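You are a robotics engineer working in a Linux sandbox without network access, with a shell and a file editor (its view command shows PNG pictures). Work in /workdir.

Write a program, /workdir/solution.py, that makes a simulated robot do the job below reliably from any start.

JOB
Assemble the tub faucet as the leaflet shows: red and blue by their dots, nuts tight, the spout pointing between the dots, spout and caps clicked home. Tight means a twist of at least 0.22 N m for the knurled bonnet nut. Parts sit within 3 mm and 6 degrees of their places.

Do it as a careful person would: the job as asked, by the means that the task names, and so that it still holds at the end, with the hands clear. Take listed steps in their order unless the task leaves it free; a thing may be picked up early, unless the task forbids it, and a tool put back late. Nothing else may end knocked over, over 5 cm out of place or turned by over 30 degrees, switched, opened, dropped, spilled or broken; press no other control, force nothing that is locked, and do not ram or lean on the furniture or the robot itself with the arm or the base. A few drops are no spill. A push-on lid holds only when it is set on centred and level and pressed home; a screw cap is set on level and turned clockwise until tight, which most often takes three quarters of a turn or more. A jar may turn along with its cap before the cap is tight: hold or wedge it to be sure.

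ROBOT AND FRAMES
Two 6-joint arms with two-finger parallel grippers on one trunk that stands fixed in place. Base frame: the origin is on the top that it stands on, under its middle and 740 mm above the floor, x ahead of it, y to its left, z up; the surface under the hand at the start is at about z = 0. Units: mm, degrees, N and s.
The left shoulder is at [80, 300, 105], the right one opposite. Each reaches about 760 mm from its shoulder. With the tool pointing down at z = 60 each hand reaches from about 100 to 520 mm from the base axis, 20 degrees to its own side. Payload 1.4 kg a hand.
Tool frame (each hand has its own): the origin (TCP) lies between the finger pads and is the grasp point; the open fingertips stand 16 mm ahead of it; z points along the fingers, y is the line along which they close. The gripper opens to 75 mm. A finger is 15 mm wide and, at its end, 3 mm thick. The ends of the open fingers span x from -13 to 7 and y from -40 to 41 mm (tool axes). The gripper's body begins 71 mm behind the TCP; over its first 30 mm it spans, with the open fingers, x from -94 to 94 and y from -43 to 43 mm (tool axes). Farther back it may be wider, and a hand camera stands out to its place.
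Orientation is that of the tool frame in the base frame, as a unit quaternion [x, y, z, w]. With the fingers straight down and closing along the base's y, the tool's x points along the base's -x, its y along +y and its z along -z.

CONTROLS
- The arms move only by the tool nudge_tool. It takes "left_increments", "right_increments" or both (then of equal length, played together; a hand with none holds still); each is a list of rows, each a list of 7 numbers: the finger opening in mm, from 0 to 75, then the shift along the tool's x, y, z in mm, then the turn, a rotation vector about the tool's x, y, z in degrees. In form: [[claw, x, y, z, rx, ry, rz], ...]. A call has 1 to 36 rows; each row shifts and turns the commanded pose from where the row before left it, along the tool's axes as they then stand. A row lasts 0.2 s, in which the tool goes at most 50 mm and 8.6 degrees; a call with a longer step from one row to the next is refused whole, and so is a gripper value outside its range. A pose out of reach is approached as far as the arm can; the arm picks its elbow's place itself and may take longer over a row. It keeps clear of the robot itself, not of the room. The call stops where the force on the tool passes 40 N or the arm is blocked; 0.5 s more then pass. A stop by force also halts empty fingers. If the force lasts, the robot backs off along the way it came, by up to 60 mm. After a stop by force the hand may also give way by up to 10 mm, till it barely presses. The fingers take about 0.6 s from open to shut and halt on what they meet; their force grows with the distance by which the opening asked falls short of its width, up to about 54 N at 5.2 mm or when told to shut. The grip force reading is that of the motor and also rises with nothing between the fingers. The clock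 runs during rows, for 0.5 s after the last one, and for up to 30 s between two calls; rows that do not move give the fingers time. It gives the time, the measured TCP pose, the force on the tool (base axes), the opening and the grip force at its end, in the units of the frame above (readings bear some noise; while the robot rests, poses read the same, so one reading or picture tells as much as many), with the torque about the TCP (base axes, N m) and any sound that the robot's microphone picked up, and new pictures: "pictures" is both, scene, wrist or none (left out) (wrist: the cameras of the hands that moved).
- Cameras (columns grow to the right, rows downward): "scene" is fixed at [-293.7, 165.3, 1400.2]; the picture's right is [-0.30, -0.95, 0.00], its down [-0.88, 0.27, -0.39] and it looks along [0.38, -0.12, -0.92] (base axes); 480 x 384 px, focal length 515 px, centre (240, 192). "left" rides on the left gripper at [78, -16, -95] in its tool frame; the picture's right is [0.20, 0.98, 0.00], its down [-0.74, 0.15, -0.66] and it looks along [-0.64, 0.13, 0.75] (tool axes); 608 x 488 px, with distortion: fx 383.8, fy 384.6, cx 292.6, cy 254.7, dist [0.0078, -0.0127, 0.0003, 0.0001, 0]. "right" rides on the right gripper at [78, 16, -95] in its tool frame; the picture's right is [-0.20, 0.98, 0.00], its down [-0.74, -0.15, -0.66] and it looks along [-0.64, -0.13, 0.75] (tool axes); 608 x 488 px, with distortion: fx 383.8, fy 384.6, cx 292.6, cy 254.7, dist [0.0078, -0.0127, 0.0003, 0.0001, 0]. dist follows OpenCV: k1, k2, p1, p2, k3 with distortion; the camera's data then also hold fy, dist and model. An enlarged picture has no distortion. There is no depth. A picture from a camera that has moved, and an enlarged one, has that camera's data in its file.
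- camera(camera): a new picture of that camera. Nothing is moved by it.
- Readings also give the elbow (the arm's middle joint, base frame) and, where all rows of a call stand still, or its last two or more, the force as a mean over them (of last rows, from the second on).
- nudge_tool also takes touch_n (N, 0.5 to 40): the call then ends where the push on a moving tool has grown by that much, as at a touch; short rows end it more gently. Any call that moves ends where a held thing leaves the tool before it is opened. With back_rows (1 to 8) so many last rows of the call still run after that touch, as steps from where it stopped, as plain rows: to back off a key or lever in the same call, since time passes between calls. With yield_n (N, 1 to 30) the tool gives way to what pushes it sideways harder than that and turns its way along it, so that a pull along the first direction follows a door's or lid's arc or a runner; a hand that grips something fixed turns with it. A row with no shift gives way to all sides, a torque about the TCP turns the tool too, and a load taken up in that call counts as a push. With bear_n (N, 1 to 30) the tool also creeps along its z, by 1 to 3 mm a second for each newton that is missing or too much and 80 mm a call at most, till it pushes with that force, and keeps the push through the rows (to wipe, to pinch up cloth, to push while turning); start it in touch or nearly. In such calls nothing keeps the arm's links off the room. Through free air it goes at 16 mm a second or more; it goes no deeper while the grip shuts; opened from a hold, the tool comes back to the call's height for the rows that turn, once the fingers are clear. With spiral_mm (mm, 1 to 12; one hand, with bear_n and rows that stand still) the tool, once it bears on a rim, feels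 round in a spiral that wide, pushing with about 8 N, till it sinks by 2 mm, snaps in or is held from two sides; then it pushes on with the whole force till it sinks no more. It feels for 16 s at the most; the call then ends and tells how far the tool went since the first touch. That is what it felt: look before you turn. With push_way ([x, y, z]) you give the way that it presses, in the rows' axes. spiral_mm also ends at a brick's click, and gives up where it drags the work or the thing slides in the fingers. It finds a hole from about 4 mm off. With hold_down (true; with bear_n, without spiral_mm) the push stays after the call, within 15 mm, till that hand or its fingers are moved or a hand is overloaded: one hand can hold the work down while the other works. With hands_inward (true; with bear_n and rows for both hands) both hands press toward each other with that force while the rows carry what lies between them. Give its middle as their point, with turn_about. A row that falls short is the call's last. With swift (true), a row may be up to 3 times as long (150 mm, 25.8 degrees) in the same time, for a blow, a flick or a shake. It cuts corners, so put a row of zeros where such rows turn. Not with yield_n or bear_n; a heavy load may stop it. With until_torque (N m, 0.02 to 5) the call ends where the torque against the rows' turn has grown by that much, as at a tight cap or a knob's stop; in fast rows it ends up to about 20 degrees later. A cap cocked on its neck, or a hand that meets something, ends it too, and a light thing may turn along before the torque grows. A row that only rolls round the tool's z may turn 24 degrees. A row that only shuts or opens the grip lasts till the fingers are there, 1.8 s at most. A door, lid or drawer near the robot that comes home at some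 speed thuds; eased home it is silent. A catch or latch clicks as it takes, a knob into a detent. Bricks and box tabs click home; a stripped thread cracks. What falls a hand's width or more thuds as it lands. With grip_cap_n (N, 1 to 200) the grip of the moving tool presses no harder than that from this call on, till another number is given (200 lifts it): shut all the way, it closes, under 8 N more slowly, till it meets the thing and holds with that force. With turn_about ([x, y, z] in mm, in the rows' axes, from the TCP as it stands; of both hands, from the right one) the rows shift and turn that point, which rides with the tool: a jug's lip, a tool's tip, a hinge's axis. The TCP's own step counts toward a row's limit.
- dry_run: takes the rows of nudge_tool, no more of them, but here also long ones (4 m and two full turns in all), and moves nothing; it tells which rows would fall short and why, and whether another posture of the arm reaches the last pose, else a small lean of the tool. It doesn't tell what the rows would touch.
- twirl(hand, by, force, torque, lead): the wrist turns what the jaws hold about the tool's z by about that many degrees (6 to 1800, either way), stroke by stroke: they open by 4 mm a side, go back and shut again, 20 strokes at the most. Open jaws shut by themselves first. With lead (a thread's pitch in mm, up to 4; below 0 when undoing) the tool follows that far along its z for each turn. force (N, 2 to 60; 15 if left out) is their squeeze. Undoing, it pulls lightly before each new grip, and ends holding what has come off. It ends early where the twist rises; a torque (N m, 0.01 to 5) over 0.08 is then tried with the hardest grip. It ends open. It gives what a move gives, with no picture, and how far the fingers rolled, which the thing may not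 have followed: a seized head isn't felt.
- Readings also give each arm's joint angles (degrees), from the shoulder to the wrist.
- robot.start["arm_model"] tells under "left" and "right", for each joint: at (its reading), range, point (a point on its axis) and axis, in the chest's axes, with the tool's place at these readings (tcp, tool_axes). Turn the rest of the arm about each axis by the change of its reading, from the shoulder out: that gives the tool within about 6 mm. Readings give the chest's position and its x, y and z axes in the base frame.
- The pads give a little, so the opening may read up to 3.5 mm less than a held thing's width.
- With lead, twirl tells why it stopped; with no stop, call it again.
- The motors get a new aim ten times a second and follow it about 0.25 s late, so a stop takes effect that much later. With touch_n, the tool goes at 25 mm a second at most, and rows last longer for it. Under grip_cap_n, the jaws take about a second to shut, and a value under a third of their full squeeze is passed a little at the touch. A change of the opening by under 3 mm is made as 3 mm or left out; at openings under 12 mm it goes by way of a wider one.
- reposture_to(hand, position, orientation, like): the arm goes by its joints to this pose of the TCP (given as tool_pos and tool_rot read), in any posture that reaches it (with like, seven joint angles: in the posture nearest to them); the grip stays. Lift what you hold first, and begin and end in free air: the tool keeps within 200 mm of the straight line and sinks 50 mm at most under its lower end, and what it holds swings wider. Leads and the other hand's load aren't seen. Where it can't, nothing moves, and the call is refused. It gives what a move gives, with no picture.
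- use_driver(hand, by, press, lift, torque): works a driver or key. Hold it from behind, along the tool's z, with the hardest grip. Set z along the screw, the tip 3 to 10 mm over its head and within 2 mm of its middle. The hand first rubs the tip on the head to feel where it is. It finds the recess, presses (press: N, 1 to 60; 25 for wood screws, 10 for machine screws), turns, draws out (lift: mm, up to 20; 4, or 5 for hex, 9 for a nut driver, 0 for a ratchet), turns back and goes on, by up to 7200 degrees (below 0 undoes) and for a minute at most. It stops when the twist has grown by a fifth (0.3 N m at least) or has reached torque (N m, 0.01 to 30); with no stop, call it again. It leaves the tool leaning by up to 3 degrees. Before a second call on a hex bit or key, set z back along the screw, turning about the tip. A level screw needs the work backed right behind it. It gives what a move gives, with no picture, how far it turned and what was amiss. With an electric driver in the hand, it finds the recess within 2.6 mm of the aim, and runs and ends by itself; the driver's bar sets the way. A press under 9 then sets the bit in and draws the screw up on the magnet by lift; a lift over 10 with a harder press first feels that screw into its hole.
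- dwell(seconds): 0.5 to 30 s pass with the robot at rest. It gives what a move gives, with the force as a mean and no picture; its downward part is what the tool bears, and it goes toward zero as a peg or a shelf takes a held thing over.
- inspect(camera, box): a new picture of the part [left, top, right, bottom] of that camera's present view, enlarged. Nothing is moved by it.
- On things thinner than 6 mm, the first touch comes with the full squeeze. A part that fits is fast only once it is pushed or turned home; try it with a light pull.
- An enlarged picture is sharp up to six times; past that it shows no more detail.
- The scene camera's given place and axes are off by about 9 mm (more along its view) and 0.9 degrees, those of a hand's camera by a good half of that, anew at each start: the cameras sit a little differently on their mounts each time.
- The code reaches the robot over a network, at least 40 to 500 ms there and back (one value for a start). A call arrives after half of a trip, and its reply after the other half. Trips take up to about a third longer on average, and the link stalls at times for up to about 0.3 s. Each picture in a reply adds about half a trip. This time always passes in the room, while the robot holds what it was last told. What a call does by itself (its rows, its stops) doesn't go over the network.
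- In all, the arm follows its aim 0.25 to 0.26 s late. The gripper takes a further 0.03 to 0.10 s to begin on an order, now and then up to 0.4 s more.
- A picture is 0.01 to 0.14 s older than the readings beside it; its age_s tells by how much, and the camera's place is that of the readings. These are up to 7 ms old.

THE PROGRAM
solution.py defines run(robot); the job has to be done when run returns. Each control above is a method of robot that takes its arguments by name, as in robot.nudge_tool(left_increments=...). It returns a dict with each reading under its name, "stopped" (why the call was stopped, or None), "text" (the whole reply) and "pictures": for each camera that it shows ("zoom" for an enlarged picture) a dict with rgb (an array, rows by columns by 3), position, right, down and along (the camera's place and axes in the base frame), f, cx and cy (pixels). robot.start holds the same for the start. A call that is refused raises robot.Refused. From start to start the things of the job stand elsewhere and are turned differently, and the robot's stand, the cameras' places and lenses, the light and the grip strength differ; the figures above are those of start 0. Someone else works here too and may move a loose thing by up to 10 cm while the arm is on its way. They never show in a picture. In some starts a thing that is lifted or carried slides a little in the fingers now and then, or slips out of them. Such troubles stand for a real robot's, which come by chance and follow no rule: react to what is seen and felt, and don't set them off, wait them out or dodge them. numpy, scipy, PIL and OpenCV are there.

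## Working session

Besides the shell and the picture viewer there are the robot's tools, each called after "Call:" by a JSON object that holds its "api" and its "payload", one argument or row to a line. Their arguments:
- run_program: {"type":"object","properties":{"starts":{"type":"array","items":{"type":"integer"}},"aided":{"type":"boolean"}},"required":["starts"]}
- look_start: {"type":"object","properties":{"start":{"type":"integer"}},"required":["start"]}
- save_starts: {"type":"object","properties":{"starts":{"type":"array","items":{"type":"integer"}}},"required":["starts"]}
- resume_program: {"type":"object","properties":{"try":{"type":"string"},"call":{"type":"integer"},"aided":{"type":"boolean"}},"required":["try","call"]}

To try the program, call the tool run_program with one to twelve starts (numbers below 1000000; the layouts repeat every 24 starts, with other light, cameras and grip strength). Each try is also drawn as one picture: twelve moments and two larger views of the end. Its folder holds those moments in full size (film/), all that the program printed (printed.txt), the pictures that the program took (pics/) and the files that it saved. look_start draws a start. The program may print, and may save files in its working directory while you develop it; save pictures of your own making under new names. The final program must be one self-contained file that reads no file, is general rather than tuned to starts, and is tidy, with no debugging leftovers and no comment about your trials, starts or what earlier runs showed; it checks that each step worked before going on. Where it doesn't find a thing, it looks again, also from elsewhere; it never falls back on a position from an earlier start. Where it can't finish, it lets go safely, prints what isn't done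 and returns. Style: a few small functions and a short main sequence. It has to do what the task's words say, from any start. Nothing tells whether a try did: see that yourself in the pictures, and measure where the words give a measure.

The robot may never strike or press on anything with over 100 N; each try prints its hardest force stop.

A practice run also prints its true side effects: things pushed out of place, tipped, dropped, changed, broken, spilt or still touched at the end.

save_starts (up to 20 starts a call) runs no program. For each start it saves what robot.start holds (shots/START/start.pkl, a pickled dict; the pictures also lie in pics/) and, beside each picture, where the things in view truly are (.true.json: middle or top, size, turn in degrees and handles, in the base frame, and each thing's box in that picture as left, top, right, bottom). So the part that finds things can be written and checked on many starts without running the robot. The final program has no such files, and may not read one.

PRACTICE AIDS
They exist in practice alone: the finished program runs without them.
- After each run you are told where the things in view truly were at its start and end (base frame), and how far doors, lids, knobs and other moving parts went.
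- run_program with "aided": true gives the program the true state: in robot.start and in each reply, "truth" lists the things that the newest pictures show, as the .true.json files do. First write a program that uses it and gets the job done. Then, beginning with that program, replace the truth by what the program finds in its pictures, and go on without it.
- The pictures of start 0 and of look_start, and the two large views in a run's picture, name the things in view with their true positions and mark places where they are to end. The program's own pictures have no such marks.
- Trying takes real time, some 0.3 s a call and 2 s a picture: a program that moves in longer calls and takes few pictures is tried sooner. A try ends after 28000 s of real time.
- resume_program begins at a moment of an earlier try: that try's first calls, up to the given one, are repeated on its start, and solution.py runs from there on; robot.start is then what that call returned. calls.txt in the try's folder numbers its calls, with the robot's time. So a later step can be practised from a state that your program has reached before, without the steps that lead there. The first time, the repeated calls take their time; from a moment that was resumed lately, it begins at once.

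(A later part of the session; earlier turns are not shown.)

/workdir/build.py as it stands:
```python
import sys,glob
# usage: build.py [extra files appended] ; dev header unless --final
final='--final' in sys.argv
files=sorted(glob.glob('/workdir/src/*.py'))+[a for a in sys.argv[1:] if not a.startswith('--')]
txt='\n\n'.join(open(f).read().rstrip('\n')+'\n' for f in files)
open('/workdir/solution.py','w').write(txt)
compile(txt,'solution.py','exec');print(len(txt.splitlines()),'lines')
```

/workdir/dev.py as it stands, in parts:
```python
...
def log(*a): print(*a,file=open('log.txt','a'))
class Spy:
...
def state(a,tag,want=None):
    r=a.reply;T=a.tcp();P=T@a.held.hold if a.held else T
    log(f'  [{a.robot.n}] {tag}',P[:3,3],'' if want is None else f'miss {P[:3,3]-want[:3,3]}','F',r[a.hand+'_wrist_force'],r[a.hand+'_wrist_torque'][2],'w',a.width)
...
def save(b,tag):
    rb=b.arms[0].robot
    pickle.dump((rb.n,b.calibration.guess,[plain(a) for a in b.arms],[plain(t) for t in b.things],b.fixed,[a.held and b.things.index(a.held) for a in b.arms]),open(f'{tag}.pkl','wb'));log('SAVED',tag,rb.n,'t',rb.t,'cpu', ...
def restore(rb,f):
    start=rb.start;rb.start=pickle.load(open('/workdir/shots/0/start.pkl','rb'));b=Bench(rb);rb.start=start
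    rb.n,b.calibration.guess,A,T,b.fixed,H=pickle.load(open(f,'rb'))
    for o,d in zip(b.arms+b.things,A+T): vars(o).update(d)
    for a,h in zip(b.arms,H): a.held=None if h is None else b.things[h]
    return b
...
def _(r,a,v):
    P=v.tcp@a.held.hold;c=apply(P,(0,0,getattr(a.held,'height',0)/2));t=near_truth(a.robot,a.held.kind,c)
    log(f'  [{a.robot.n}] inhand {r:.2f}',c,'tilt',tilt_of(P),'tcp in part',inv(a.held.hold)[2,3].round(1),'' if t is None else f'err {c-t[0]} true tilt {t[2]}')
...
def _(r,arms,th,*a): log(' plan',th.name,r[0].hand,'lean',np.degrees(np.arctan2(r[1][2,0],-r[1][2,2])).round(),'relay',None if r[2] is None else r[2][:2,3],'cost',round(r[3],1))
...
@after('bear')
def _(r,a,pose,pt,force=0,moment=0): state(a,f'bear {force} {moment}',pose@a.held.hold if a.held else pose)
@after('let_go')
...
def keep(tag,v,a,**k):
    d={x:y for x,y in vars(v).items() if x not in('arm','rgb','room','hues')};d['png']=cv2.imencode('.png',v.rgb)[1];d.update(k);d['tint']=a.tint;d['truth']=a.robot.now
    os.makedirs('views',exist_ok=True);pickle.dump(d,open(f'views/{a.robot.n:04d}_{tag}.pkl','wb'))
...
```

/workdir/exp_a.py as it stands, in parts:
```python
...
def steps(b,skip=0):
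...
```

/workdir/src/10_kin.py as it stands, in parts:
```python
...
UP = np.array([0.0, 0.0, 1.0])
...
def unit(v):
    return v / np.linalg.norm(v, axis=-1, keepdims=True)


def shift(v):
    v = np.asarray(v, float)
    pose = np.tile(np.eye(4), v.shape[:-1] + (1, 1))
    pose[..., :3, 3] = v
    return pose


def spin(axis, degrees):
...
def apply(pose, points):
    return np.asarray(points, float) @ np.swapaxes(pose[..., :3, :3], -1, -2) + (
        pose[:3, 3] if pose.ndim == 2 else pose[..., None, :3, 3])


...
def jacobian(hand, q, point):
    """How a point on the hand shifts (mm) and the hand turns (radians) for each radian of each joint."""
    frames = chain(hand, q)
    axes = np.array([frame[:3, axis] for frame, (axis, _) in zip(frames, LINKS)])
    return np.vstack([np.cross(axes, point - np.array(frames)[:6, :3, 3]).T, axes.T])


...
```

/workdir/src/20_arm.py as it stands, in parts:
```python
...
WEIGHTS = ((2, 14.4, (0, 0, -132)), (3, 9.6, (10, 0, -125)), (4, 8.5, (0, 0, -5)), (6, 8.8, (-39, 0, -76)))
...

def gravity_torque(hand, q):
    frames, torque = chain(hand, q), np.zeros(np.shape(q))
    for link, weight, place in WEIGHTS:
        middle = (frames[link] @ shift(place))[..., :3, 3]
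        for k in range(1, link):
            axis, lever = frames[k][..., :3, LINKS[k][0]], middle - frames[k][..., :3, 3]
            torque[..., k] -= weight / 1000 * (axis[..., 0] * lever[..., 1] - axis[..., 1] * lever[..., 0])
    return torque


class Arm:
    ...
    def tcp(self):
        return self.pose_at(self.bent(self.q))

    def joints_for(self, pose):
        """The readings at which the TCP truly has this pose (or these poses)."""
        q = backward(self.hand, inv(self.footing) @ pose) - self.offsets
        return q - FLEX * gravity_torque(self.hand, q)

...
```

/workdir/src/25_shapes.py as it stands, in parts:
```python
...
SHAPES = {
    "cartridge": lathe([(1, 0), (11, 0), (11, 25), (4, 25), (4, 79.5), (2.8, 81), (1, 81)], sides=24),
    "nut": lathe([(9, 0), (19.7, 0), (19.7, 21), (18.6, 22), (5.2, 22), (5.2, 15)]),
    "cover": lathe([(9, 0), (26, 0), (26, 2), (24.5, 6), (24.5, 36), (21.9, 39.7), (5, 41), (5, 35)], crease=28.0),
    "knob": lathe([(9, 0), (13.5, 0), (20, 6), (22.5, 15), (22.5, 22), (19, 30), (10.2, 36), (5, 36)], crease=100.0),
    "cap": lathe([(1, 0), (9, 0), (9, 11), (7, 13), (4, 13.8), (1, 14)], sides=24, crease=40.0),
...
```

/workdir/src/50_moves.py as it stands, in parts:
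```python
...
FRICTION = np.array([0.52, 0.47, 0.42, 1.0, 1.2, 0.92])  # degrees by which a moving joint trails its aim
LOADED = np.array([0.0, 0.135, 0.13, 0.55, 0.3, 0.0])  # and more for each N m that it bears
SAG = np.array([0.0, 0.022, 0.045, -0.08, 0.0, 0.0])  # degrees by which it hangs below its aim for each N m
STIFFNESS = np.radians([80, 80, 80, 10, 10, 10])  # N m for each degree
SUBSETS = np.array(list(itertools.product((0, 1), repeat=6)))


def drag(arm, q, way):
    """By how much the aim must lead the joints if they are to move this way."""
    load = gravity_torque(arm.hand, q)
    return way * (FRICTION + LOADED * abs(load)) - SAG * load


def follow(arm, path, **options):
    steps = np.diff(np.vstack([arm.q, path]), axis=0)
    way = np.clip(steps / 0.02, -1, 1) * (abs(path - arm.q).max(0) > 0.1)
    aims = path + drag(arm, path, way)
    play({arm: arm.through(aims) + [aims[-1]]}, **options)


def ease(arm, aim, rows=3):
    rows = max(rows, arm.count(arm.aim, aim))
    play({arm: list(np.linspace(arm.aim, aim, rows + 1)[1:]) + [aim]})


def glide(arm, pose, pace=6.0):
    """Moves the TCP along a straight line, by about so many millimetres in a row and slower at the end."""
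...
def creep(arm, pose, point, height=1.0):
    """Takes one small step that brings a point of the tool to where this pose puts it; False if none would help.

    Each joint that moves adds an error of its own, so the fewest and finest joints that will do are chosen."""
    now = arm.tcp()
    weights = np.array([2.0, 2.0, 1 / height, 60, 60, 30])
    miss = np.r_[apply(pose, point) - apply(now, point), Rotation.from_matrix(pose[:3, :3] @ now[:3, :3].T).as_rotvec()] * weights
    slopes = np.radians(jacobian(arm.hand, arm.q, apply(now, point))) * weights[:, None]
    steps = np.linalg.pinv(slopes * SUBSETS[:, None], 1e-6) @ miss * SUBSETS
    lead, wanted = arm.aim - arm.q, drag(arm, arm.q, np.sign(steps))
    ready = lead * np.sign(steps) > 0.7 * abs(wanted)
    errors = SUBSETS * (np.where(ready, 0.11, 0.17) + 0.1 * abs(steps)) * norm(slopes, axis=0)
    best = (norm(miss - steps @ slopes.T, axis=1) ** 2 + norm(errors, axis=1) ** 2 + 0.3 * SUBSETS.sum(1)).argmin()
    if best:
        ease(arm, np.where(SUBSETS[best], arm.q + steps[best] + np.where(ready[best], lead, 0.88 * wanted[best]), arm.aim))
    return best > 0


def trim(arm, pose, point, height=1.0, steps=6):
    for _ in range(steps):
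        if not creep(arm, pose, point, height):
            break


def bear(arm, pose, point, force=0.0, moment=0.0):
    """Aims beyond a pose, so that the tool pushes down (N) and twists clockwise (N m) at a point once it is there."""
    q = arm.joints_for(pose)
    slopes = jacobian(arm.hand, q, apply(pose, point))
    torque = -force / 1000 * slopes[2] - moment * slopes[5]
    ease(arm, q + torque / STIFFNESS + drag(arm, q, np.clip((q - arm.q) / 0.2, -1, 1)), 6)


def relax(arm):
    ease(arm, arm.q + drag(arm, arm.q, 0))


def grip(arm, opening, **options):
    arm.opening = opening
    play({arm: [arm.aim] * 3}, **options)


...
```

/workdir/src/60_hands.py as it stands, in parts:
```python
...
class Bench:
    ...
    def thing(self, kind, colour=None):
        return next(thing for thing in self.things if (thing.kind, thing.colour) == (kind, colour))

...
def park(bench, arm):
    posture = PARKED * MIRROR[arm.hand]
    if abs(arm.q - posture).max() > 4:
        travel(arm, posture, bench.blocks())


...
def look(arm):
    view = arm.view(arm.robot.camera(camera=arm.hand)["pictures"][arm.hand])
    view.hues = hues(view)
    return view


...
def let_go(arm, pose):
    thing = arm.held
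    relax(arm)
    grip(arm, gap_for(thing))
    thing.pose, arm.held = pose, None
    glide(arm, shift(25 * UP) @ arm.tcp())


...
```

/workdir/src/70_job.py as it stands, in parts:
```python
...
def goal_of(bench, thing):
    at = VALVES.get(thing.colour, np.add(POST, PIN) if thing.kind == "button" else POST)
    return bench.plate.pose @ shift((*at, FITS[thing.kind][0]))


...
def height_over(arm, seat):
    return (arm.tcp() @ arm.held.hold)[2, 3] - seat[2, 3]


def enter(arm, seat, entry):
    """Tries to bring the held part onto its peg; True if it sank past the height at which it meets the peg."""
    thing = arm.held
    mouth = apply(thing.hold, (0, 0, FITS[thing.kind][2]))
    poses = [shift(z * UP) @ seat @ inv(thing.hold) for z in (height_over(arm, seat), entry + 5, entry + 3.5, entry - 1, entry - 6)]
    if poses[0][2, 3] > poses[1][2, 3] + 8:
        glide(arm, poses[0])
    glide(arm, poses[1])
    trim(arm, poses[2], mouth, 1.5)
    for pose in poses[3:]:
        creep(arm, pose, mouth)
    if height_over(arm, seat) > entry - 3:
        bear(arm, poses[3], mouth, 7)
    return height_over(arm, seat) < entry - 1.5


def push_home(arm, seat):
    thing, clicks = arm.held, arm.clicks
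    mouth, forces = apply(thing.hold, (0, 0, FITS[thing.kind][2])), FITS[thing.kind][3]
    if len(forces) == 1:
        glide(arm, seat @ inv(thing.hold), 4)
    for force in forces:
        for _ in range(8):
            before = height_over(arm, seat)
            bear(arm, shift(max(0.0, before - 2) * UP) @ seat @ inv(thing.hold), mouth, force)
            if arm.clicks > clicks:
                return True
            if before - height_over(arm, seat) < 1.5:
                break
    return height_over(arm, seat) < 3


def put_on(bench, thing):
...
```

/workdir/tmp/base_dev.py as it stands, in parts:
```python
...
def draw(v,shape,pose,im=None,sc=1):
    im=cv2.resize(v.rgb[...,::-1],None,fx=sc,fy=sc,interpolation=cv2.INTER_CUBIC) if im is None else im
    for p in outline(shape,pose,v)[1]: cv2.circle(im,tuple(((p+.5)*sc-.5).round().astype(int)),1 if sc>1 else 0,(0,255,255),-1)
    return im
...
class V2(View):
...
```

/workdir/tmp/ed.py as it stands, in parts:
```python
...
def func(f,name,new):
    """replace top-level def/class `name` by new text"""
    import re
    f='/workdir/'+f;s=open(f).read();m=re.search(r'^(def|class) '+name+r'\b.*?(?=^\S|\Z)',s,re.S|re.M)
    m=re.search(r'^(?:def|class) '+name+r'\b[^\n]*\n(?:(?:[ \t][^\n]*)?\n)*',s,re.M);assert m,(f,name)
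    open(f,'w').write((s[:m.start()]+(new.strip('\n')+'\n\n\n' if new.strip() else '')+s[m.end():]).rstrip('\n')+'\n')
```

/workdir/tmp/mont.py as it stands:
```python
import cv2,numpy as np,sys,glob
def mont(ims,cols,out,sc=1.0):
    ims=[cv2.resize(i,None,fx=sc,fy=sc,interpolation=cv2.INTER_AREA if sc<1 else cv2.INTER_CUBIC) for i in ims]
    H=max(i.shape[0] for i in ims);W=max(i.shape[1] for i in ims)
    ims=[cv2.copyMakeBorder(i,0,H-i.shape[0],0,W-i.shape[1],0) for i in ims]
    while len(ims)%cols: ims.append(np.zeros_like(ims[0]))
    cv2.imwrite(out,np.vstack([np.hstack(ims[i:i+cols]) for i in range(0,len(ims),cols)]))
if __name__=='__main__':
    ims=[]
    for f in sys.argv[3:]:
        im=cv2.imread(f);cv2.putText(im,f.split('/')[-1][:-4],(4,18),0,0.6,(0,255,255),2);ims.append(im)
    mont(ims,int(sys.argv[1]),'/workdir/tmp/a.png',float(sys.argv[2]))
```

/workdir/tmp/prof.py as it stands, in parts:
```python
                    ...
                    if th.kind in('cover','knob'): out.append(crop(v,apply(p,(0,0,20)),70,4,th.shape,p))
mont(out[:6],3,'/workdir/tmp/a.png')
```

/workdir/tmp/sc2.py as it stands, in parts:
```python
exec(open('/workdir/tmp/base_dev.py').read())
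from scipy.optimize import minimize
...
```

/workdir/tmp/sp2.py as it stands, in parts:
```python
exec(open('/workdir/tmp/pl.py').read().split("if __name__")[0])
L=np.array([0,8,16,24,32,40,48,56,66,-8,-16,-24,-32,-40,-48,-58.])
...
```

```bash
cd /workdir && cat runs/018_start7/log.txt | sed 's/  */ /g; s/\[ /[/g; s/\.0\b//g' | cut -c1-200
```

```text
[496] t1170 above 70 tcp [422.3 525.5 165. ] [([409, 526, 80], -99, 0, [20, 141])] pred [437.5 465.2 109.9] F [-2, -2.1, -1.2] 60
[504] t1184 open tcp [420.1 524.3 125. ] [([409, 526, 80], -99, 0, [20, 141])] pred [409. 526. 80.] F [-0.7, 0.2, 0.6] 60
[506] t1186 gripped tcp [420.5 523.8 124.9] [([409, 526, 80], -99, 0, [20, 141])] pred [409. 526. 80.] F [-0.3, -1.7, 0.6] 39
[508] t1188 lifted tcp [421. 524. 133.1] [([408, 526, 88], -99, 1, [27, 150])] pred [408.8 525.7 88.3] F [-2.4, -1.8, -6.2] 39
[510] t1192 higher tcp [418. 522.6 154.3] [([405, 523, 110], -99, 3, [46, 173])] pred [404.9 523.8 109.8] F [-3.6, -2.6, -6] 39
[512] t1208 dwelt tcp [418. 522.6 154.3] [([404, 523, 110], -99, 3, [46, 173])] pred [404.9 523.8 109.8] F [-3.6, -2.6, -6] 39
[521] t1223 down tcp [418.1 523.5 126.2] [([407, 525, 81], -99, 1, [20, 142])] pred [406.3 525.9 81.3] F [3.7, 2.4, 2.8] 39
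[525] t1229 free tcp [420.5 526. 163.2] [([407, 525, 80], -99, 0, [20, 141])] pred [408.8 528.3 118.2] F [-2.7, -2, -3.3] 60
[527] t1233 above 25 tcp [461.2 519.5 128. ] [([407, 525, 80], -99, 0, [20, 141])] pred [443.3 522.4 85.2] F [-4.9, -2.2, -1.4] 60
[534] t1244 open tcp [457.5 517.3 90.5] [([407, 525, 80], -99, 0, [20, 141])] pred [407. 525. 80.] F [2.3, 2.9, 0.3] 60
[536] t1247 gripped tcp [457.7 517.1 90.5] [([407, 525, 80], -99, 0, [20, 141])] pred [407. 525. 80.] F [4.4, 2.5, -0.1] 35.4
[538] t1250 lifted tcp [458.4 517.8 97.6] [([407, 526, 88], -99, 1, [27, 149])] pred [407.6 525.6 87.5] F [-4.2, -3.6, -5.4] 35.4
[540] t1253 higher tcp [458.3 517.3 118.3] [([407, 525, 109], -99, 1, [48, 171])] pred [407.5 525.2 108.6] F [-4.8, -2.1, -4.8] 35.4
[542] t1269 dwelt tcp [458.3 517.3 118.3] [([407, 525, 109], -99, 1, [48, 171])] pred [407.5 525.2 108.6] F [-4.8, -2.1, -4.8] 35.4
[546] t1275 down tcp [457.1 516.9 90.9] [([406, 525, 81], -99, 0, [20, 141])] pred [406.4 524.9 80.4] F [5, 1.5, 1.4] 35.4
[550] t1282 free tcp [458.5 517.8 128.4] [([406, 525, 80], -99, 0, [20, 141])] pred [407.8 525.7 117.9] F [-3.5, -2.7, -2.7] 60.3
[552] t1286 above 110 tcp [370.6 530.3 165.1] [([406, 525, 80], -99, 0, [20, 141])] pred [324.7 538.3 141.1] F [1.9, 1.9, 1.6] 60.3
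[560] t1300 open tcp [369.6 530.6 126. ] [([406, 525, 80], -99, 0, [20, 141])] pred [406. 525. 80.] F [1.5, 1.9, 0] 60.3
[562] t1302 gripped tcp [369.5 530.6 126. ] [([406, 525, 80], -99, 0, [20, 141])] pred [406. 525. 80.] F [2.5, 2.5, 0.1] 39.6
[564] t1305 lifted tcp [367.9 529.4 133.4] [([403, 523, 87], -99, 2, [25, 149])] pred [403.4 523. 86.7] F [-0.9, -2.1, -5.9] 39.6
[566] t1308 higher tcp [363.7 526.3 153.3] [([398, 520, 107], -99, 3, [43, 170])] pred [398.5 519.5 106.1] F [-1.5, -1.4, -5] 39.6
[568] t1324 dwelt tcp [363.7 526.3 153.3] [([398, 520, 107], -99, 3, [43, 170])] pred [398.5 519.5 106.1] F [-1.5, -1.4, -5] 39.6
[577] t1339 down tcp [363.9 527.5 126. ] [([400, 521, 81], -99, 2, [20, 142])] pred [399.4 521. 79.4] F [-1.2, 0.7, 9.2] 39.6
[581] t1346 free tcp [369.5 530.9 163.4] [([400, 521, 80], -100, 0, [20, 141])] pred [405.8 525.4 117.3] F [-2.1, -3.4, -1.7] 59.7
[583] t1350 above 40 tcp [446.6 519.1 142.5] [([400, 521, 80], -100, 0, [20, 141])] pred [476.1 514.3 91.7] F [-3, -1.8, -1.9] 59.7
[586] t1355 open tcp [440. 514.1 106.2] [([400, 521, 80], -100, 0, [20, 141])] pred [400. 521. 80.] F [3.6, 2.4, 1.6] 59.7
[588] t1357 gripped tcp [440.5 513.4 106.4] [([400, 521, 80], -99, 1, [20, 141])] pred [400. 521. 80.] F [3.2, 2.1, 1.3] 38.7
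[590] t1360 lifted tcp [440.1 513.9 113.2] [([399, 521, 88], -99, 1, [26, 149])] pred [399.1 521.3 87.4] F [-3.3, -2.4, -5.7] 38.7
[593] t1368 hover tcp [296. 211.1 174. ] [([254, 211, 148], -88, 1, [87, 209])] pred [254. 211. 148.9] F [2.9, -0.4, -2] 38.7
SAVED hover 593 t 1368.5 cpu 4
```

```bash
cd /workdir; cat > tmp/e1.py <<'E'
import sys;sys.path.insert(0,'/workdir/tmp');from ed import *
f='src/50_moves.py'
func(f,'drag','''
def drag(arm, q, way):
    """By how much the aim must lead the joints if they are to move this way."""
    load, carried = gravity_torque(arm.hand, q), 0.0
    if arm.held and arm.held.kind == "spout":
        carried = gravity_torque(arm.hand, q, [(6, SPOUT_WEIGHT, apply(arm.held.hold, (0, -48, 65)))])
    return way * (FRICTION + LOADED * abs(load + carried)) - SAG * load - carried / STIFFNESS
''')
sub(f,'SUBSETS =','SPOUT_WEIGHT = 2.8\nSUBSETS =')
sub(f,'''    lead, wanted = arm.aim - arm.q, drag(arm, arm.q, np.sign(steps))
''','''    rest = arm.q + drag(arm, arm.q, 0)
    lead, wanted = arm.aim - rest, arm.q + drag(arm, arm.q, np.sign(steps)) - rest
''')
sub(f,'np.where(SUBSETS[best], arm.q + steps[best]','np.where(SUBSETS[best], rest + steps[best]')
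f='src/20_arm.py'
sub(f,'def gravity_torque(hand, q):','def gravity_torque(hand, q, weights=WEIGHTS):')
sub(f,'for link, weight, place in WEIGHTS:','for link, weight, place in weights:')
E
python3 tmp/e1.py; cat > exp_b.py <<'E'
def sp(a,tag):
    v=look(a);t=[t for t in a.robot.now if t['name']=='arched spout'];T=a.tcp();keep('sp_'+tag.split()[0],v,a,part=T@a.hold,kind='spout')
    log(f'[{a.robot.n}]',tag,'mouth',(T@a.hold)[:3,3],[(x['centre'],x['yaw'],x['tilt'],x['foot_top_z']) for x in t],'pred',apply(T@a.hold,(0,-57.5,60)),'F',a.reply[a.hand+'_wrist_force'],a.reply[a.hand+'_wrist_torque'][2],a.width);return t[0] if t else None
def run(robot):
    rb=Spy(robot);b=restore(rb,'/workdir/runs/018_start7/hover.pkl');s=b.thing('spout');a=b.arms[0];a.barred=[];a.other.barred=[]
    goal=goal_of(b,s);log(goal[:3,3]);mouth=s.hold[:3,3];at=lambda z,turn=0:shift(z*UP)@goal@spin(2,turn)@inv(s.hold)
    glide(a,at(45));sp(a,'up');glide(a,at(34));sp(a,'near');trim(a,at(32.5),mouth,1.5);sp(a,'trimmed')
    for z in (28,23,18,13,8,4,1,-2): creep(a,at(z),mouth);sp(a,f'creep {z}')
    h=height_over(a,goal);relax(a);grip(a,60.);a.held=None;sp(a,'released');relax(a);sp(a,'relaxed');grip(a,0.);a.held=s;sp(a,'again')
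    def swivel(t0,t1):
        h=height_over(a,goal);follow(a,a.joints_for(np.array([at(h,t) for t in np.linspace(t0,t1,9)[1:]])));sp(a,f'swivel {t1}')
    swivel(0,20);swivel(20,0);trim(a,at(height_over(a,goal)),mouth);sp(a,'trimmed')
    for F in (8,14,20,26,32):
        for k in range(5):
            h=height_over(a,goal);bear(a,at(max(0,h-2)),mouth,F)
            if a.clicks>2 or h-height_over(a,goal)<1.5: break
        sp(a,f'pushed {F}')
        if a.clicks>2: break
    relax(a);swivel(0,10);swivel(10,0);let_go(a,goal);sp(a,'end');save(b,'spout')
    put_on(b,b.thing('button'));park(b,a)
E
python3 build.py dev.py exp_b.py; python3 - <<'E'
import pickle;print([a['clicks'] for a in pickle.load(open('/workdir/runs/018_start7/hover.pkl','rb'))[2]])
E
sed -i 's/a.clicks>2/a.clicks>0/g' exp_b.py; python3 build.py dev.py exp_b.py
```

```text
1364 lines
[0, 0]
1364 lines
```

Call:
{"api": "resume_program", "payload": {
  "try": "018_start7",
  "call": 593,
  "aided": true
}}

```text
start 7: the program crashed; ended at 1414 s after 36 calls; force stops 0; side effects: none; picture: runs/019_start7/film.png
truly, at the start (base frame, mm): faucet deck plate middle [305.0, 210.0, 43.0], turned -89.0 degrees; valve cartridge middle [192.0, 208.0, 41.0], turned -2.0 degrees; valve cover middle [66.0, 143.0, 21.0], turned 3.0 degrees; crystal knob middle [432.0, 140.0, 18.0], turned 79.0 degrees; valve cartridge middle [410.0, 250.0, 41.0], turned -58.0 degrees; valve cover middle [468.0, -278.0, 21.0], turned -169.0 degrees; crystal knob middle [258.0, -159.0, 18.0], turned 126.0 degrees; knurled bonnet nut middle [165.0, 11.0, 11.0], turned 1.0 degrees; index cap middle [273.0, -92.0, 7.0], turned 164.0 degrees; knurled bonnet nut middle [392.0, -180.0, 11.0], turned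 -138.0 degrees; index cap middle [444.0, -30.0, 7.0], turned -111.0 degrees; arched spout middle [409.0, 526.0, 80.0], turned -99.0 degrees; diverter button middle [143.0, 95.0, 9.0], turned -1.0 degrees; spout holder middle [409.0, 526.0, 44.0], turned -99.0 degrees; leaflet middle [612.0, 132.0, 133.0], turned -93.0 degrees
truly, at the end (base frame, mm): faucet deck plate middle [304.0, 211.0, 43.0], turned -89.0 degrees; valve cover middle [301.0, 326.0, 67.0], turned 55.0 degrees; crystal knob middle [302.0, 325.0, 105.0], turned 115.0 degrees; valve cover middle [307.0, 95.0, 67.0], turned -112.0 degrees; crystal knob middle [306.0, 96.0, 106.0], turned 152.0 degrees; spout flange middle [315.0, 211.0, 52.0], turned 92.0 degrees; index cap middle [302.0, 326.0, 130.0], turned -125.0 degrees; index cap middle [306.0, 96.0, 131.0], turned -101.0 degrees; arched spout middle [257.0, 202.0, 116.0], turned -81.0 degrees; diverter button middle [143.0, 95.0, 9.0], turned -1.0 degrees; leaflet middle [612.0, 132.0, 133.0], turned -93.0 degrees; spout holder middle [399.0, 522.0, 44.0], turned -101.0 degrees
Traceback (most recent call last):
  File "solution.py", line 1356, in run
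    swivel(0,20);swivel(20,0);trim(a,at(height_over(a,goal)),mouth);sp(a,'trimmed')
    ~~~~~~^^^^^^
  File "solution.py", line 1355, in swivel
    h=height_over(a,goal);follow(a,a.joints_for(np.array([at(h,t) for t in np.linspace(t0,t1,9)[1:]])));sp(a,f'swivel {t1}')
                          ~~~~~~^^^^^^^^^^^^^^^^^^^^^^^^^^^^^^^^^^^^^^^^^^^^^^^^^^^^^^^^^^^^^^^^^^^^^^^
  File "solution.py", line 923, in follow
    play({arm: arm.through(aims) + [aims[-1]]}, **options)
    ~~~~^^^^^^^^^^^^^^^^^^^^^^^^^^^^^^^^^^^^^^^^^^^^^^^^^^
  File "solution.py", line 234, in play
    raise Trouble(f"a move fell short ({reply['stopped'] or 'out of reach'})")
<run_path>.Trouble: a move fell short (stopped in row 9 (left hand): the held thing left the tool; the commanded pose is now the measured one)
```

```bash
cd /workdir && cat runs/019_start7/log.txt | sed 's/  */ /g; s/\[ /[/g; s/\.0\b//g' | cut -c1-200
```

```text
[316. 210.6 57.4]
[595] up mouth [314.9 210.5 98.6] [([258, 209, 158], -88, 1, [97, 219])] pred [257.8 209.2 159. ] F [-1, -0.3, -4.5] 0.01 38.7
[597] near mouth [314.5 211.1 88.2] [([258, 209, 148], -88, 1, [87, 209])] pred [257.6 209.6 148.7] F [1.9, -0.3, -1.5] 0 38.7
[604] trimmed mouth [316.9 209.8 89.9] [([259, 208, 149], -88, 2, [86, 211])] pred [259. 208.5 149.5] F [1.8, -0.3, -1.4] 0 38.7
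[606] creep 28 mouth [317.7 210.4 85.8] [([261, 209, 145], -89, 1, [84, 207])] pred [260.4 209.3 146. ] F [-0.5, 0, -1.7] 0.03 38.7
[608] creep 23 mouth [317.3 210.4 84.3] [([261, 209, 144], -89, 1, [83, 205])] pred [260.3 209.2 144.7] F [-1.5, 0.9, 3.1] -0.06 38.7
[610] creep 18 mouth [313.8 211.4 69.3] [([260, 208, 132], -88, 2, [68, 195])] pred [259.9 208.6 132.5] F [0.3, -1, -2.6] -0.04 38.7
[612] creep 13 mouth [314.5 210.6 69.8] [([260, 207, 132], -88, 2, [69, 195])] pred [260.4 207.8 132.8] F [2.7, -0.7, -1.7] -0.02 38.7
[614] creep 8 mouth [314.2 210.8 64.2] [([261, 207, 127], -88, 3, [63, 191])] pred [261. 207.5 128. ] F [-0.7, -0.7, -1.6] 0.02 38.7
[616] creep 4 mouth [314.1 211.3 62.4] [([261, 207, 126], -88, 3, [61, 190])] pred [261.3 207.7 126.5] F [-1, 0.1, -1.5] 0.01 38.7
[618] creep 1 mouth [313.8 211.1 59.7] [([262, 207, 124], -88, 4, [59, 189])] pred [261.6 207.2 124.3] F [-2.3, 1.7, -1] -0.01 38.7
[620] creep -2 mouth [313.4 211. 58.6] [([262, 207, 123], -88, 4, [58, 188])] pred [261.5 207.1 123.4] F [-5.6, 1.3, 2.5] -0.01 38.7
[623] released mouth [313.2 211.5 58.8] [([255, 210, 116], -88, 4, [50, 181])] pred [261.4 207.6 123.7] F [0.8, 0.5, 0] -0.03 59.7
[625] relaxed mouth [313.4 211.5 58.8] [([255, 210, 116], -88, 4, [50, 181])] pred [261.6 207.6 123.7] F [1, -0.5, 0.1] -0.02 59.7
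[627] again mouth [314. 212.4 58.8] [([256, 208, 116], -89, 4, [50, 181])] pred [261.9 208.1 123.5] F [0.7, -0.5, 1.9] -0.03 35.4
 ! 628 nudge_tool ['stopped in row 9 (left hand): the held thing left the tool; the commanded pose is now the measured one']
```

```bash
cd /workdir && cat > tmp/sp.py <<'E'
exec(open('/workdir/tmp/base_dev.py').read())
ims=[]
for f in sys.argv[1:]:
    v=V2(glob.glob(f'/workdir/runs/{f}*')[0]);v.room[:]=True;v.room[[0,-1]]=False;v.room[:,[0,-1]]=False
    im=draw(v,SHAPES['spout'],v.part,sc=1)[::-1,::-1].copy();cv2.putText(im,f[-8:],(4,18),0,0.6,(0,255,255),2);ims.append(im)
mont(ims,3,'/workdir/tmp/a.png')
E
python3 tmp/sp.py 018_start7/views/0504 018_start7/views/0538 018_start7/views/0593 019_start7/views/0620 019_start7/views/0623 019_start7/views/0627
```

```text
(no output)
```

View /workdir/tmp/a.png

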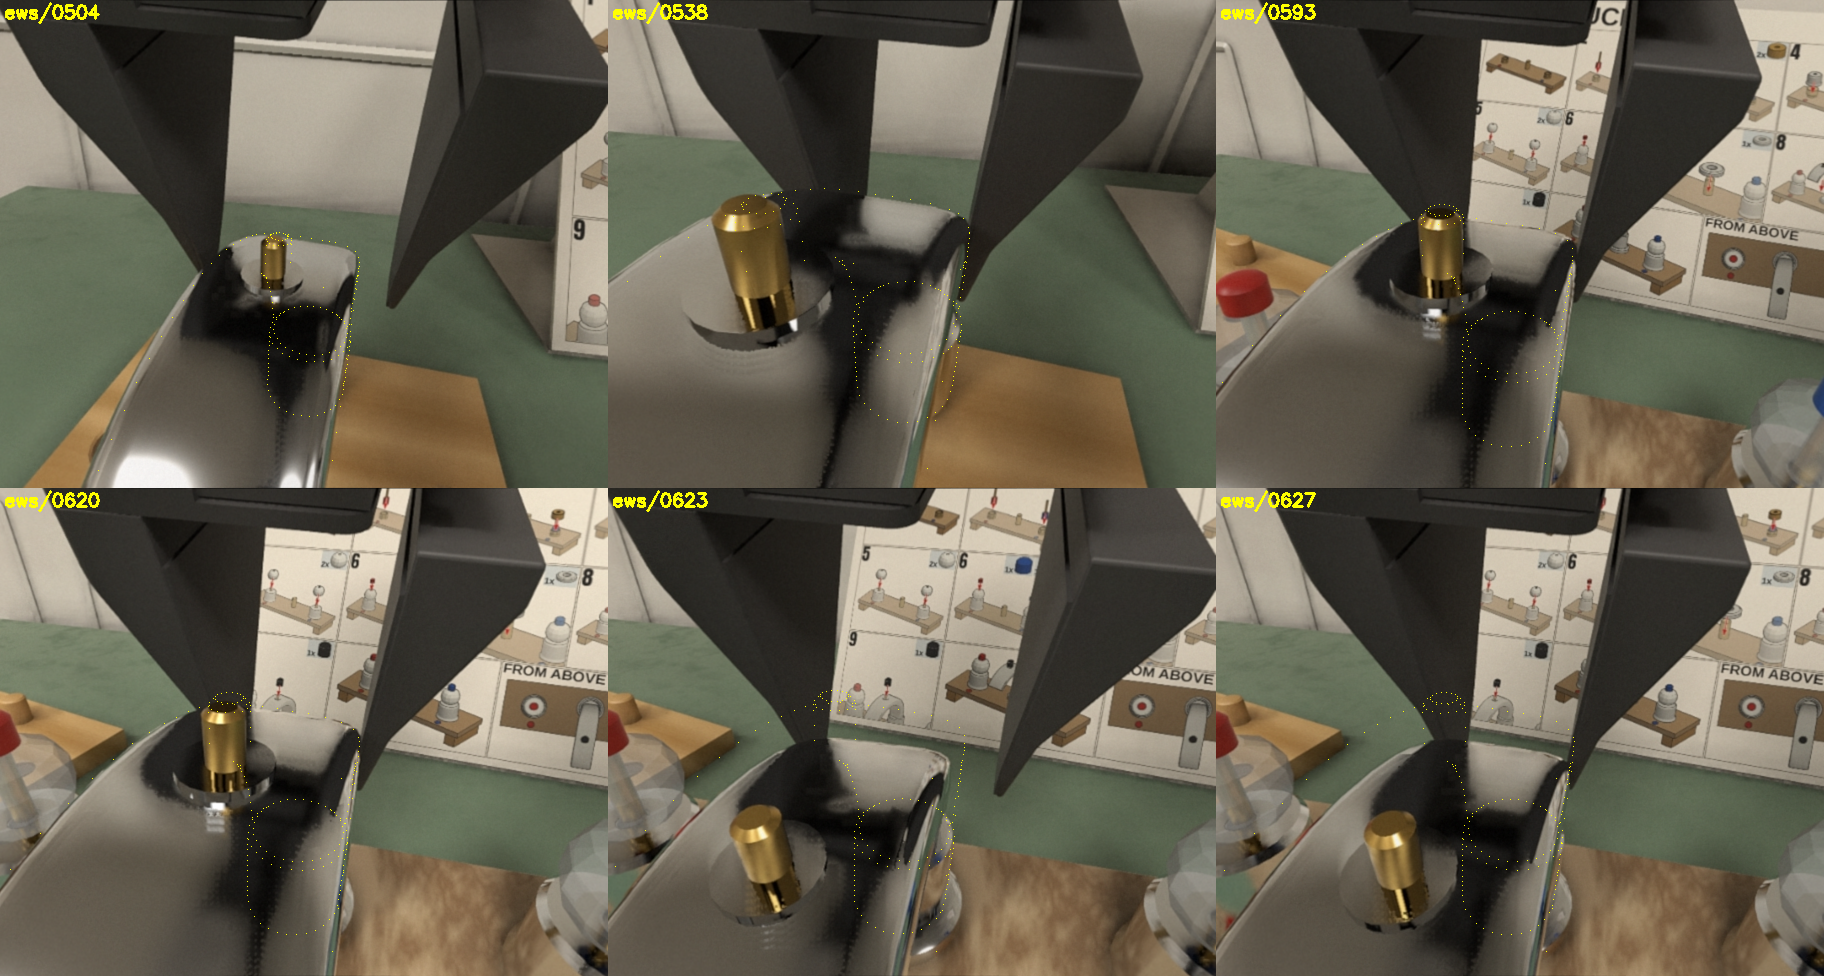

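```bash
cd /workdir && python3 - <<'E'
s=open('exp_b.py').read()
a=s.index("    for z in (28,23");b=s.index("    def swivel")
s=s[:a]+"    creep(a,at(28),mouth);creep(a,at(23),mouth);sp(a,'entered');glide(a,at(6),4);sp(a,'low')\n"+s[b:]
s=s.replace("relax(a);swivel(0,10);swivel(10,0);let_go","relax(a);sp(a,'relaxed');swivel(0,8);swivel(8,0);let_go")
open('exp_b.py','w').write(s)
E
python3 build.py dev.py exp_b.py
```

```text
1363 lines
```

Call:
{"api": "resume_program", "payload": {
  "try": "018_start7",
  "call": 593,
  "aided": true
}}

```text
start 7: the program ran to its end; ended at 1523 s after 83 calls; force stops 0; side effects: none; picture: runs/020_start7/film.png
truly, at the start (base frame, mm): faucet deck plate middle [305.0, 210.0, 43.0], turned -89.0 degrees; valve cartridge middle [192.0, 208.0, 41.0], turned -2.0 degrees; valve cover middle [66.0, 143.0, 21.0], turned 3.0 degrees; crystal knob middle [432.0, 140.0, 18.0], turned 79.0 degrees; valve cartridge middle [410.0, 250.0, 41.0], turned -58.0 degrees; valve cover middle [468.0, -278.0, 21.0], turned -169.0 degrees; crystal knob middle [258.0, -159.0, 18.0], turned 126.0 degrees; knurled bonnet nut middle [165.0, 11.0, 11.0], turned 1.0 degrees; index cap middle [273.0, -92.0, 7.0], turned 164.0 degrees; knurled bonnet nut middle [392.0, -180.0, 11.0], turned -138.0 degrees; index cap middle [444.0, -30.0, 7.0], turned -111.0 degrees; arched spout middle [409.0, 526.0, 80.0], turned -99.0 degrees; diverter button middle [143.0, 95.0, 9.0], turned -1.0 degrees; spout holder middle [409.0, 526.0, 44.0], turned -99.0 degrees; leaflet middle [612.0, 132.0, 133.0], turned -93.0 degrees
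truly, at the end (base frame, mm): faucet deck plate middle [304.0, 211.0, 43.0], turned -89.0 degrees; valve cover middle [301.0, 326.0, 67.0], turned 55.0 degrees; crystal knob middle [302.0, 325.0, 105.0], turned 115.0 degrees; valve cover middle [307.0, 95.0, 67.0], turned -112.0 degrees; crystal knob middle [306.0, 96.0, 106.0], turned 152.0 degrees; spout flange middle [316.0, 211.0, 52.0], turned 92.0 degrees; index cap middle [302.0, 326.0, 130.0], turned -125.0 degrees; index cap middle [306.0, 96.0, 131.0], turned -101.0 degrees; arched spout middle [255.0, 210.0, 116.0], turned -89.0 degrees; diverter button middle [545.0, 382.0, 8.0], turned 68.0 degrees; spout holder middle [399.0, 522.0, 44.0], turned -101.0 degrees
```

```bash
cd /workdir && cat runs/020_start7/log.txt | sed 's/  */ /g; s/\[ /[/g; s/\.0\b//g' | cut -c1-200 | tail -n +5
```

```text
[605] entered mouth [316.3 210. 82.8] [([260, 208, 144], -88, 0, [83, 204])] pred [259.9 208.1 143.8] F [-2.1, -0.5, 1.2] -0.02 38.7
[607] low mouth [313.8 210.8 59.8] [([257, 209, 119], -88, 1, [58, 181])] pred [257. 209.4 120.5] F [1.7, -1.6, -1.4] 0.02 38.7
[609] swivel 20 mouth [314.6 210. 58.5] [([261, 189, 118], -68, 2, [55, 180])] pred [261.1 189.5 118.7] F [-1.3, 1, -4.7] -0.03 38.7
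[611] swivel 0 mouth [314.1 209.8 58.3] [([257, 209, 117], -88, 2, [55, 180])] pred [256.8 208.4 118.5] F [1, -1, -0.3] 0.07 38.7
[618] trimmed mouth [314.8 210.6 58.5] [([257, 211, 117], -90, 2, [54, 180])] pred [257.1 211.3 118.4] F [0.7, -1.2, -0.3] 0.04 38.7
 [619] bear 8 0 [313.7 210.7 57.1] miss [-2.2 0.1 -0.3] F [-2, 1.3, 5.4] 0.02 w 38.7
[620] pushed 8 mouth [313.7 210.7 57.1] [([257, 209, 117], -88, 2, [54, 180])] pred [256.7 209.5 117.5] F [-2, 1.3, 5.4] 0.02 38.7
 [621] bear 14 0 [310.4 210.7 55.9] miss [-5.5 0.1 -1.6] F [1.7, -2, 11.6] -0.03 w 38.7
[622] pushed 14 mouth [310.4 210.7 55.9] [([256, 209, 115], -88, 4, [50, 180])] pred [253.9 209.7 116.7] F [1.7, -2, 11.6] -0.03 38.7
 [623] bear 20 0 [309.4 212.6 53.3] miss [-6.5 2. -4.1] F [-2.4, -0.2, 14.6] -0.05 w 38.7
 [624] bear 20 0 [309.4 211.6 55.6] miss [-6.6 1. -1.8] F [-1, -0.9, 11.7] -0.06 w 38.7
[625] pushed 20 mouth [309.4 211.6 55.6] [([256, 209, 115], -88, 4, [49, 180])] pred [253. 210.4 116.7] F [-1, -0.9, 11.7] -0.06 38.7
 [626] bear 26 0 [307.4 213.1 52.3] miss [-8.6 2.5 -5.1] F [-1.5, -1.2, 19.5] -0.03 w 38.7
 [627] bear 26 0 [307.4 212.1 53.2] miss [-8.5 1.5 -4.2] F [1.2, 0.5, 19] -0.1 w 38.7
[628] pushed 26 mouth [307.4 212.1 53.2] [([256, 209, 115], -88, 4, [49, 180])] pred [251.8 210.6 114.9] F [1.2, 0.5, 19] -0.1 38.7
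 [629] bear 32 0 [305.1 214.1 50.1] miss [-10.8 3.5 -7.3] F [0.9, -0.6, 19] -0.06 w 38.7
 [630] bear 32 0 [305.1 214. 50.1] miss [-10.9 3.4 -7.3] F [3, -0.7, 21] -0.11 w 38.7
[631] pushed 32 mouth [305.1 214. 50.1] [([256, 209, 115], -88, 4, [49, 180])] pred [250.2 212.1 112.5] F [3, -0.7, 21] -0.11 38.7
[633] relaxed mouth [310.7 209.8 56.7] [([256, 209, 115], -88, 4, [49, 180])] pred [254. 208.9 117.4] F [-1.9, 0.1, 3.2] 0.01 38.7
[635] swivel 8 mouth [311.9 209.5 58. ] [([257, 202, 116], -82, 3, [52, 181])] pred [255.6 201.5 118.6] F [-0.8, 1.1, -1.2] -0.21 38.7
[637] swivel 0 mouth [312.3 210.1 58.3] [([256, 209, 116], -88, 3, [52, 181])] pred [255. 208.6 118.5] F [0.5, -1.9, 0.1] 0.04 38.7
 truth after [('plate', [304, 211, 43], [0, 86], 0), ('flange', [315, 211, 52], [46, 57], 0), ('spout', [255, 209, 116], [50, 181], 4)] [316. 210.6 57.4]
[642] end mouth [311.3 210.3 81. ] [([255, 209, 116], -88, 4, [50, 181])] pred [254.4 208.7 141.6] F [-0.8, 1.9, -1.7] -0.04 63.6
SAVED spout 642 t 1439.6 cpu 2
 plan button left lean -24 relay None cost 2.2
 [645] settle 0.25 moved [-1.1 -1.1 -0.2]
 [655] inhand 0.65 [142.8 89.8 56.6] tilt 0.7 tcp in part 19.8 err [-1.2 -2.2 -0.4] true tilt 1
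 [658] inhand 0.74 [247. 205.6 205.1] tilt 0.6 tcp in part 20.3 err [2. -1.4 -0.9] true tilt 0
 sight [247.3 209.6 167.4] moved [1. 0.6] ahead [-0.9 0.5]
 [664] enter True [247.7 209.2 173.6] miss [0.5 -0.5 -4.3] F [-0.6, 0, 1.8] -0.07 w 15.9
 [665] bear 8 0 [247.7 210.1 173.2] miss [0.4 0.4 1.5] F [0.5, 1.4, 12.2] 0.05 w 15.9
 [666] bear 14 0 [247.2 209.8 170.3] miss [-0.1 0.2 -0.8] F [-0.9, 0.3, 14.6] 0 w 15.9
 [667] bear 14 0 [247.5 209.6 170.4] miss [0.3 -0. 2.1] F [-0.9, 0, 18.1] 0.02 w 15.9
 [668] bear 20 0 [246.1 210.5 169.1] miss [-1.2 0.9 0.7] F [-2, 0.5, 21] 0.02 w 15.9
 [669] bear 26 0 [244.8 210.4 166.6] miss [-2.4 0.8 -0.9] F [-0.3, 1.7, 26.6] 0.01 w 15.9
 [670] bear 26 0 [245.3 210.6 167. ] miss [-2. 1. -0.4] F [-1.3, 0.8, 23.4] 0.05 w 15.9
 [671] bear 32 0 [245. 211. 166.3] miss [-2.2 1.4 -1.1] F [-1.4, 1, 26.4] 0.04 w 15.9
 truth after [('flange', [316, 211, 52], [46, 57], 0), ('spout', [255, 210, 116], [50, 181], 4)] [246.3 209.1 167.4]
```

```bash
cd /workdir; cat > tmp/e1.py <<'E'
import sys;sys.path.insert(0,'/workdir/tmp');from ed import *
f='src/50_moves.py'
func(f,'bear','''
def bear(arm, pose, point, push):
    """Aims beyond a pose, so that the tool gives this push (N) at a point once it is there."""
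    q = arm.joints_for(pose)
    torque = push / 1000 @ jacobian(arm.hand, q, apply(pose, point))[:3]
    ease(arm, q + torque / STIFFNESS + drag(arm, q, np.clip((q - arm.q) / 0.2, -1, 1)), 6)
''')
f='src/70_job.py'
sub(f,'bear(arm, poses[3], mouth, 7)','bear(arm, poses[3], mouth, -7 * UP)')
sub(f,'mouth, force)','mouth, -force * UP)')
sub('dev.py',"def _(r,a,pose,pt,force=0,moment=0): state(a,f'bear {force} {moment}'","def _(r,a,pose,pt,push): state(a,f'bear {norm(push):.0f}'")
s=open('exp_b.py').read()
s=s.replace("swivel(0,20);swivel(20,0);","").replace("mouth,F)","mouth,F*unit(apply(at(0),mouth)-apply(at(0),(2,0,6))))")
s=s.replace("    put_on(b,b.thing('button'))","    if a.clicks: put_on(b,b.thing('button'))")
open('exp_b.py','w').write(s)
E
python3 tmp/e1.py; python3 build.py dev.py exp_b.py
```

```text
1362 lines
```

Call:
{"api": "resume_program", "payload": {
  "try": "018_start7",
  "call": 593,
  "aided": true
}}

```text
start 7: the program ran to its end; ended at 1501 s after 71 calls; force stops 0; side effects: none; picture: runs/021_start7/film.png
truly, at the start (base frame, mm): faucet deck plate middle [305.0, 210.0, 43.0], turned -89.0 degrees; valve cartridge middle [192.0, 208.0, 41.0], turned -2.0 degrees; valve cover middle [66.0, 143.0, 21.0], turned 3.0 degrees; crystal knob middle [432.0, 140.0, 18.0], turned 79.0 degrees; valve cartridge middle [410.0, 250.0, 41.0], turned -58.0 degrees; valve cover middle [468.0, -278.0, 21.0], turned -169.0 degrees; crystal knob middle [258.0, -159.0, 18.0], turned 126.0 degrees; knurled bonnet nut middle [165.0, 11.0, 11.0], turned 1.0 degrees; index cap middle [273.0, -92.0, 7.0], turned 164.0 degrees; knurled bonnet nut middle [392.0, -180.0, 11.0], turned -138.0 degrees; index cap middle [444.0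, -30.0, 7.0], turned -111.0 degrees; arched spout middle [409.0, 526.0, 80.0], turned -99.0 degrees; diverter button middle [143.0, 95.0, 9.0], turned -1.0 degrees; spout holder middle [409.0, 526.0, 44.0], turned -99.0 degrees; leaflet middle [612.0, 132.0, 133.0], turned -93.0 degrees
truly, at the end (base frame, mm): faucet deck plate middle [304.0, 211.0, 43.0], turned -89.0 degrees; valve cover middle [301.0, 326.0, 67.0], turned 55.0 degrees; crystal knob middle [302.0, 325.0, 105.0], turned 115.0 degrees; valve cover middle [307.0, 95.0, 67.0], turned -112.0 degrees; crystal knob middle [306.0, 96.0, 106.0], turned 152.0 degrees; spout flange middle [315.0, 211.0, 52.0], turned 92.0 degrees; index cap middle [302.0, 326.0, 130.0], turned -125.0 degrees; index cap middle [306.0, 96.0, 131.0], turned -101.0 degrees; arched spout middle [259.0, 209.0, 118.0], turned -88.0 degrees; diverter button middle [246.0, 209.0, 178.0], turned 115.0 degrees; spout holder middle [399.0, 522.0, 44.0], turned -101.0 degrees
```

```bash
cd /workdir && cat runs/021_start7/log.txt | sed 's/  */ /g; s/\[ /[/g; s/\.0\b//g' | cut -c1-200 | tail -n +6
```

```text
[604] low mouth [314.1 210.9 60.6] [([257, 209, 120], -88, 1, [58, 182])] pred [257.1 209.6 121. ] F [2, -1, -1.7] 0.05 38.7
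[611] trimmed mouth [314.8 210.7 59.6] [([258, 210, 119], -89, 1, [57, 181])] pred [257.5 210. 119.8] F [0.6, -1.2, -1.6] 0.04 38.7
 [612] bear 8 [315.2 211.8 57.6] miss [-0.8 1.2 0.1] F [-1.5, 0.4, 8.9] -0.02 w 38.7
 [613] bear 8 [314.7 211.1 57.6] miss [-1.3 0.5 0.1] F [-3.4, 1.5, 6.9] -0.02 w 38.7
[614] pushed 8 mouth [314.7 211.1 57.6] [([258, 210, 117], -89, 2, [54, 179])] pred [257.3 210.1 117.7] F [-3.4, 1.5, 6.9] -0.02 38.7
 [615] bear 14 [314.9 211.4 57.2] miss [-1. 0.9 -0.2] F [-4.2, 1.1, 10.4] -0.02 w 38.7
[616] pushed 14 mouth [314.9 211.4 57.2] [([258, 210, 117], -88, 2, [54, 179])] pred [257.5 210.2 117.3] F [-4.2, 1.1, 10.4] -0.02 38.7
 [617] bear 20 [314.7 211.3 56.4] miss [-1.3 0.8 -1. ] F [-4.4, 0.5, 13.9] -0.02 w 38.7
[618] pushed 20 mouth [314.7 211.3 56.4] [([258, 209, 117], -88, 2, [54, 179])] pred [257.4 210.1 116.7] F [-4.4, 0.5, 13.9] -0.02 38.7
 [619] bear 26 [314.5 211.3 55. ] miss [-1.5 0.8 -2.4] F [-3.7, 1.1, 15.4] 0 w 38.7
[620] pushed 26 mouth [314.5 211.3 55. ] [([258, 209, 116], -88, 2, [54, 179])] pred [257.5 209.9 115.5] F [-3.7, 1.1, 15.4] 0 38.7
 ! 621 nudge_tool ['heard: snap']
 [621] bear 32 [315.2 211.4 53.5] miss [-0.8 0.9 -3.9] F [-2.7, -2.3, 18.1] 0.03 w 38.7
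[622] pushed 32 mouth [315.2 211.4 53.5] [([258, 209, 117], -88, 1, [56, 178])] pred [258.3 209.9 114.1] F [-2.7, -2.3, 18.1] 0.03 38.7
[624] relaxed mouth [315.1 209.9 56.9] [([258, 209, 117], -88, 1, [56, 178])] pred [257.7 208.9 116.9] F [-0.4, -0.9, 4.2] 0.08 38.7
[626] swivel 8 mouth [318.4 213.9 57.4] [([259, 209, 118], -88, 0, [57, 178])] pred [260.8 207.4 116.9] F [0.5, 5, -4.5] -0.93 38.7
[628] swivel 0 mouth [318.9 210.9 57.5] [([259, 209, 118], -88, 0, [57, 178])] pred [260.7 207.4 116.6] F [2.2, -4.1, -0.5] 0.53 38.4
 truth after [('plate', [304, 211, 43], [0, 86], 0), ('flange', [315, 211, 52], [46, 57], 0), ('spout', [259, 209, 118], [57, 178], 0)] [316. 210.6 57.4]
[633] end mouth [319. 211.9 80.4] [([259, 209, 118], -88, 0, [57, 178])] pred [260.6 208.1 139.5] F [-1.1, 1.2, -2.5] -0.01 64.2
SAVED spout 633 t 1423.7 cpu 2
 plan button left lean -24 relay None cost 2.2
 [636] settle 0.25 moved [-0.4 -2.3 -0.2]
 [644] inhand 0.69 [142.8 91.1 56.2] tilt 0.9 tcp in part 19.6 err [-1.2 -1.9 -0.8] true tilt 0
 [647] inhand 0.77 [245.2 209. 203.6] tilt 0.5 tcp in part 20.1 err [2.2 -1. -1.4] true tilt 0
 sight [246.7 208.6 167.4] moved [0.4 -0.5] ahead [-0.9 0.5]
 [654] enter True [247.4 207.9 170.6] miss [0.7 -0.7 -7.3] F [0.4, -0.2, 0.6] -0.02 w 15.6
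 [655] bear 8 [247.5 207.7 168.8] miss [0.8 -0.9 0.2] F [0.7, -1.2, 10.2] 0.01 w 15.6
 [656] bear 8 [248. 207.7 167.7] miss [1.3 -0.8 0.3] F [-0.1, 0.1, 8] -0.01 w 15.6
 [657] bear 14 [247. 209.1 166.5] miss [0.3 0.5 -0.9] F [-0.2, -0.6, 10.8] 0.03 w 15.6
 [658] bear 20 [246.5 209. 166.4] miss [-0.2 0.4 -1. ] F [1.6, -1.7, 14.7] -0.05 w 15.6
 ! 659 nudge_tool ['heard: snap']
 [659] bear 26 [246.3 209.1 164.4] miss [-0.5 0.5 -3. ] F [0.4, -0.2, 17.8] -0.03 w 15.6
 truth after [('flange', [315, 211, 52], [46, 57], 0), ('spout', [259, 209, 118], [57, 178], 0), ('button', [246, 209, 178], [169, 186], 0)] [246.3 209.1 167.4]
```

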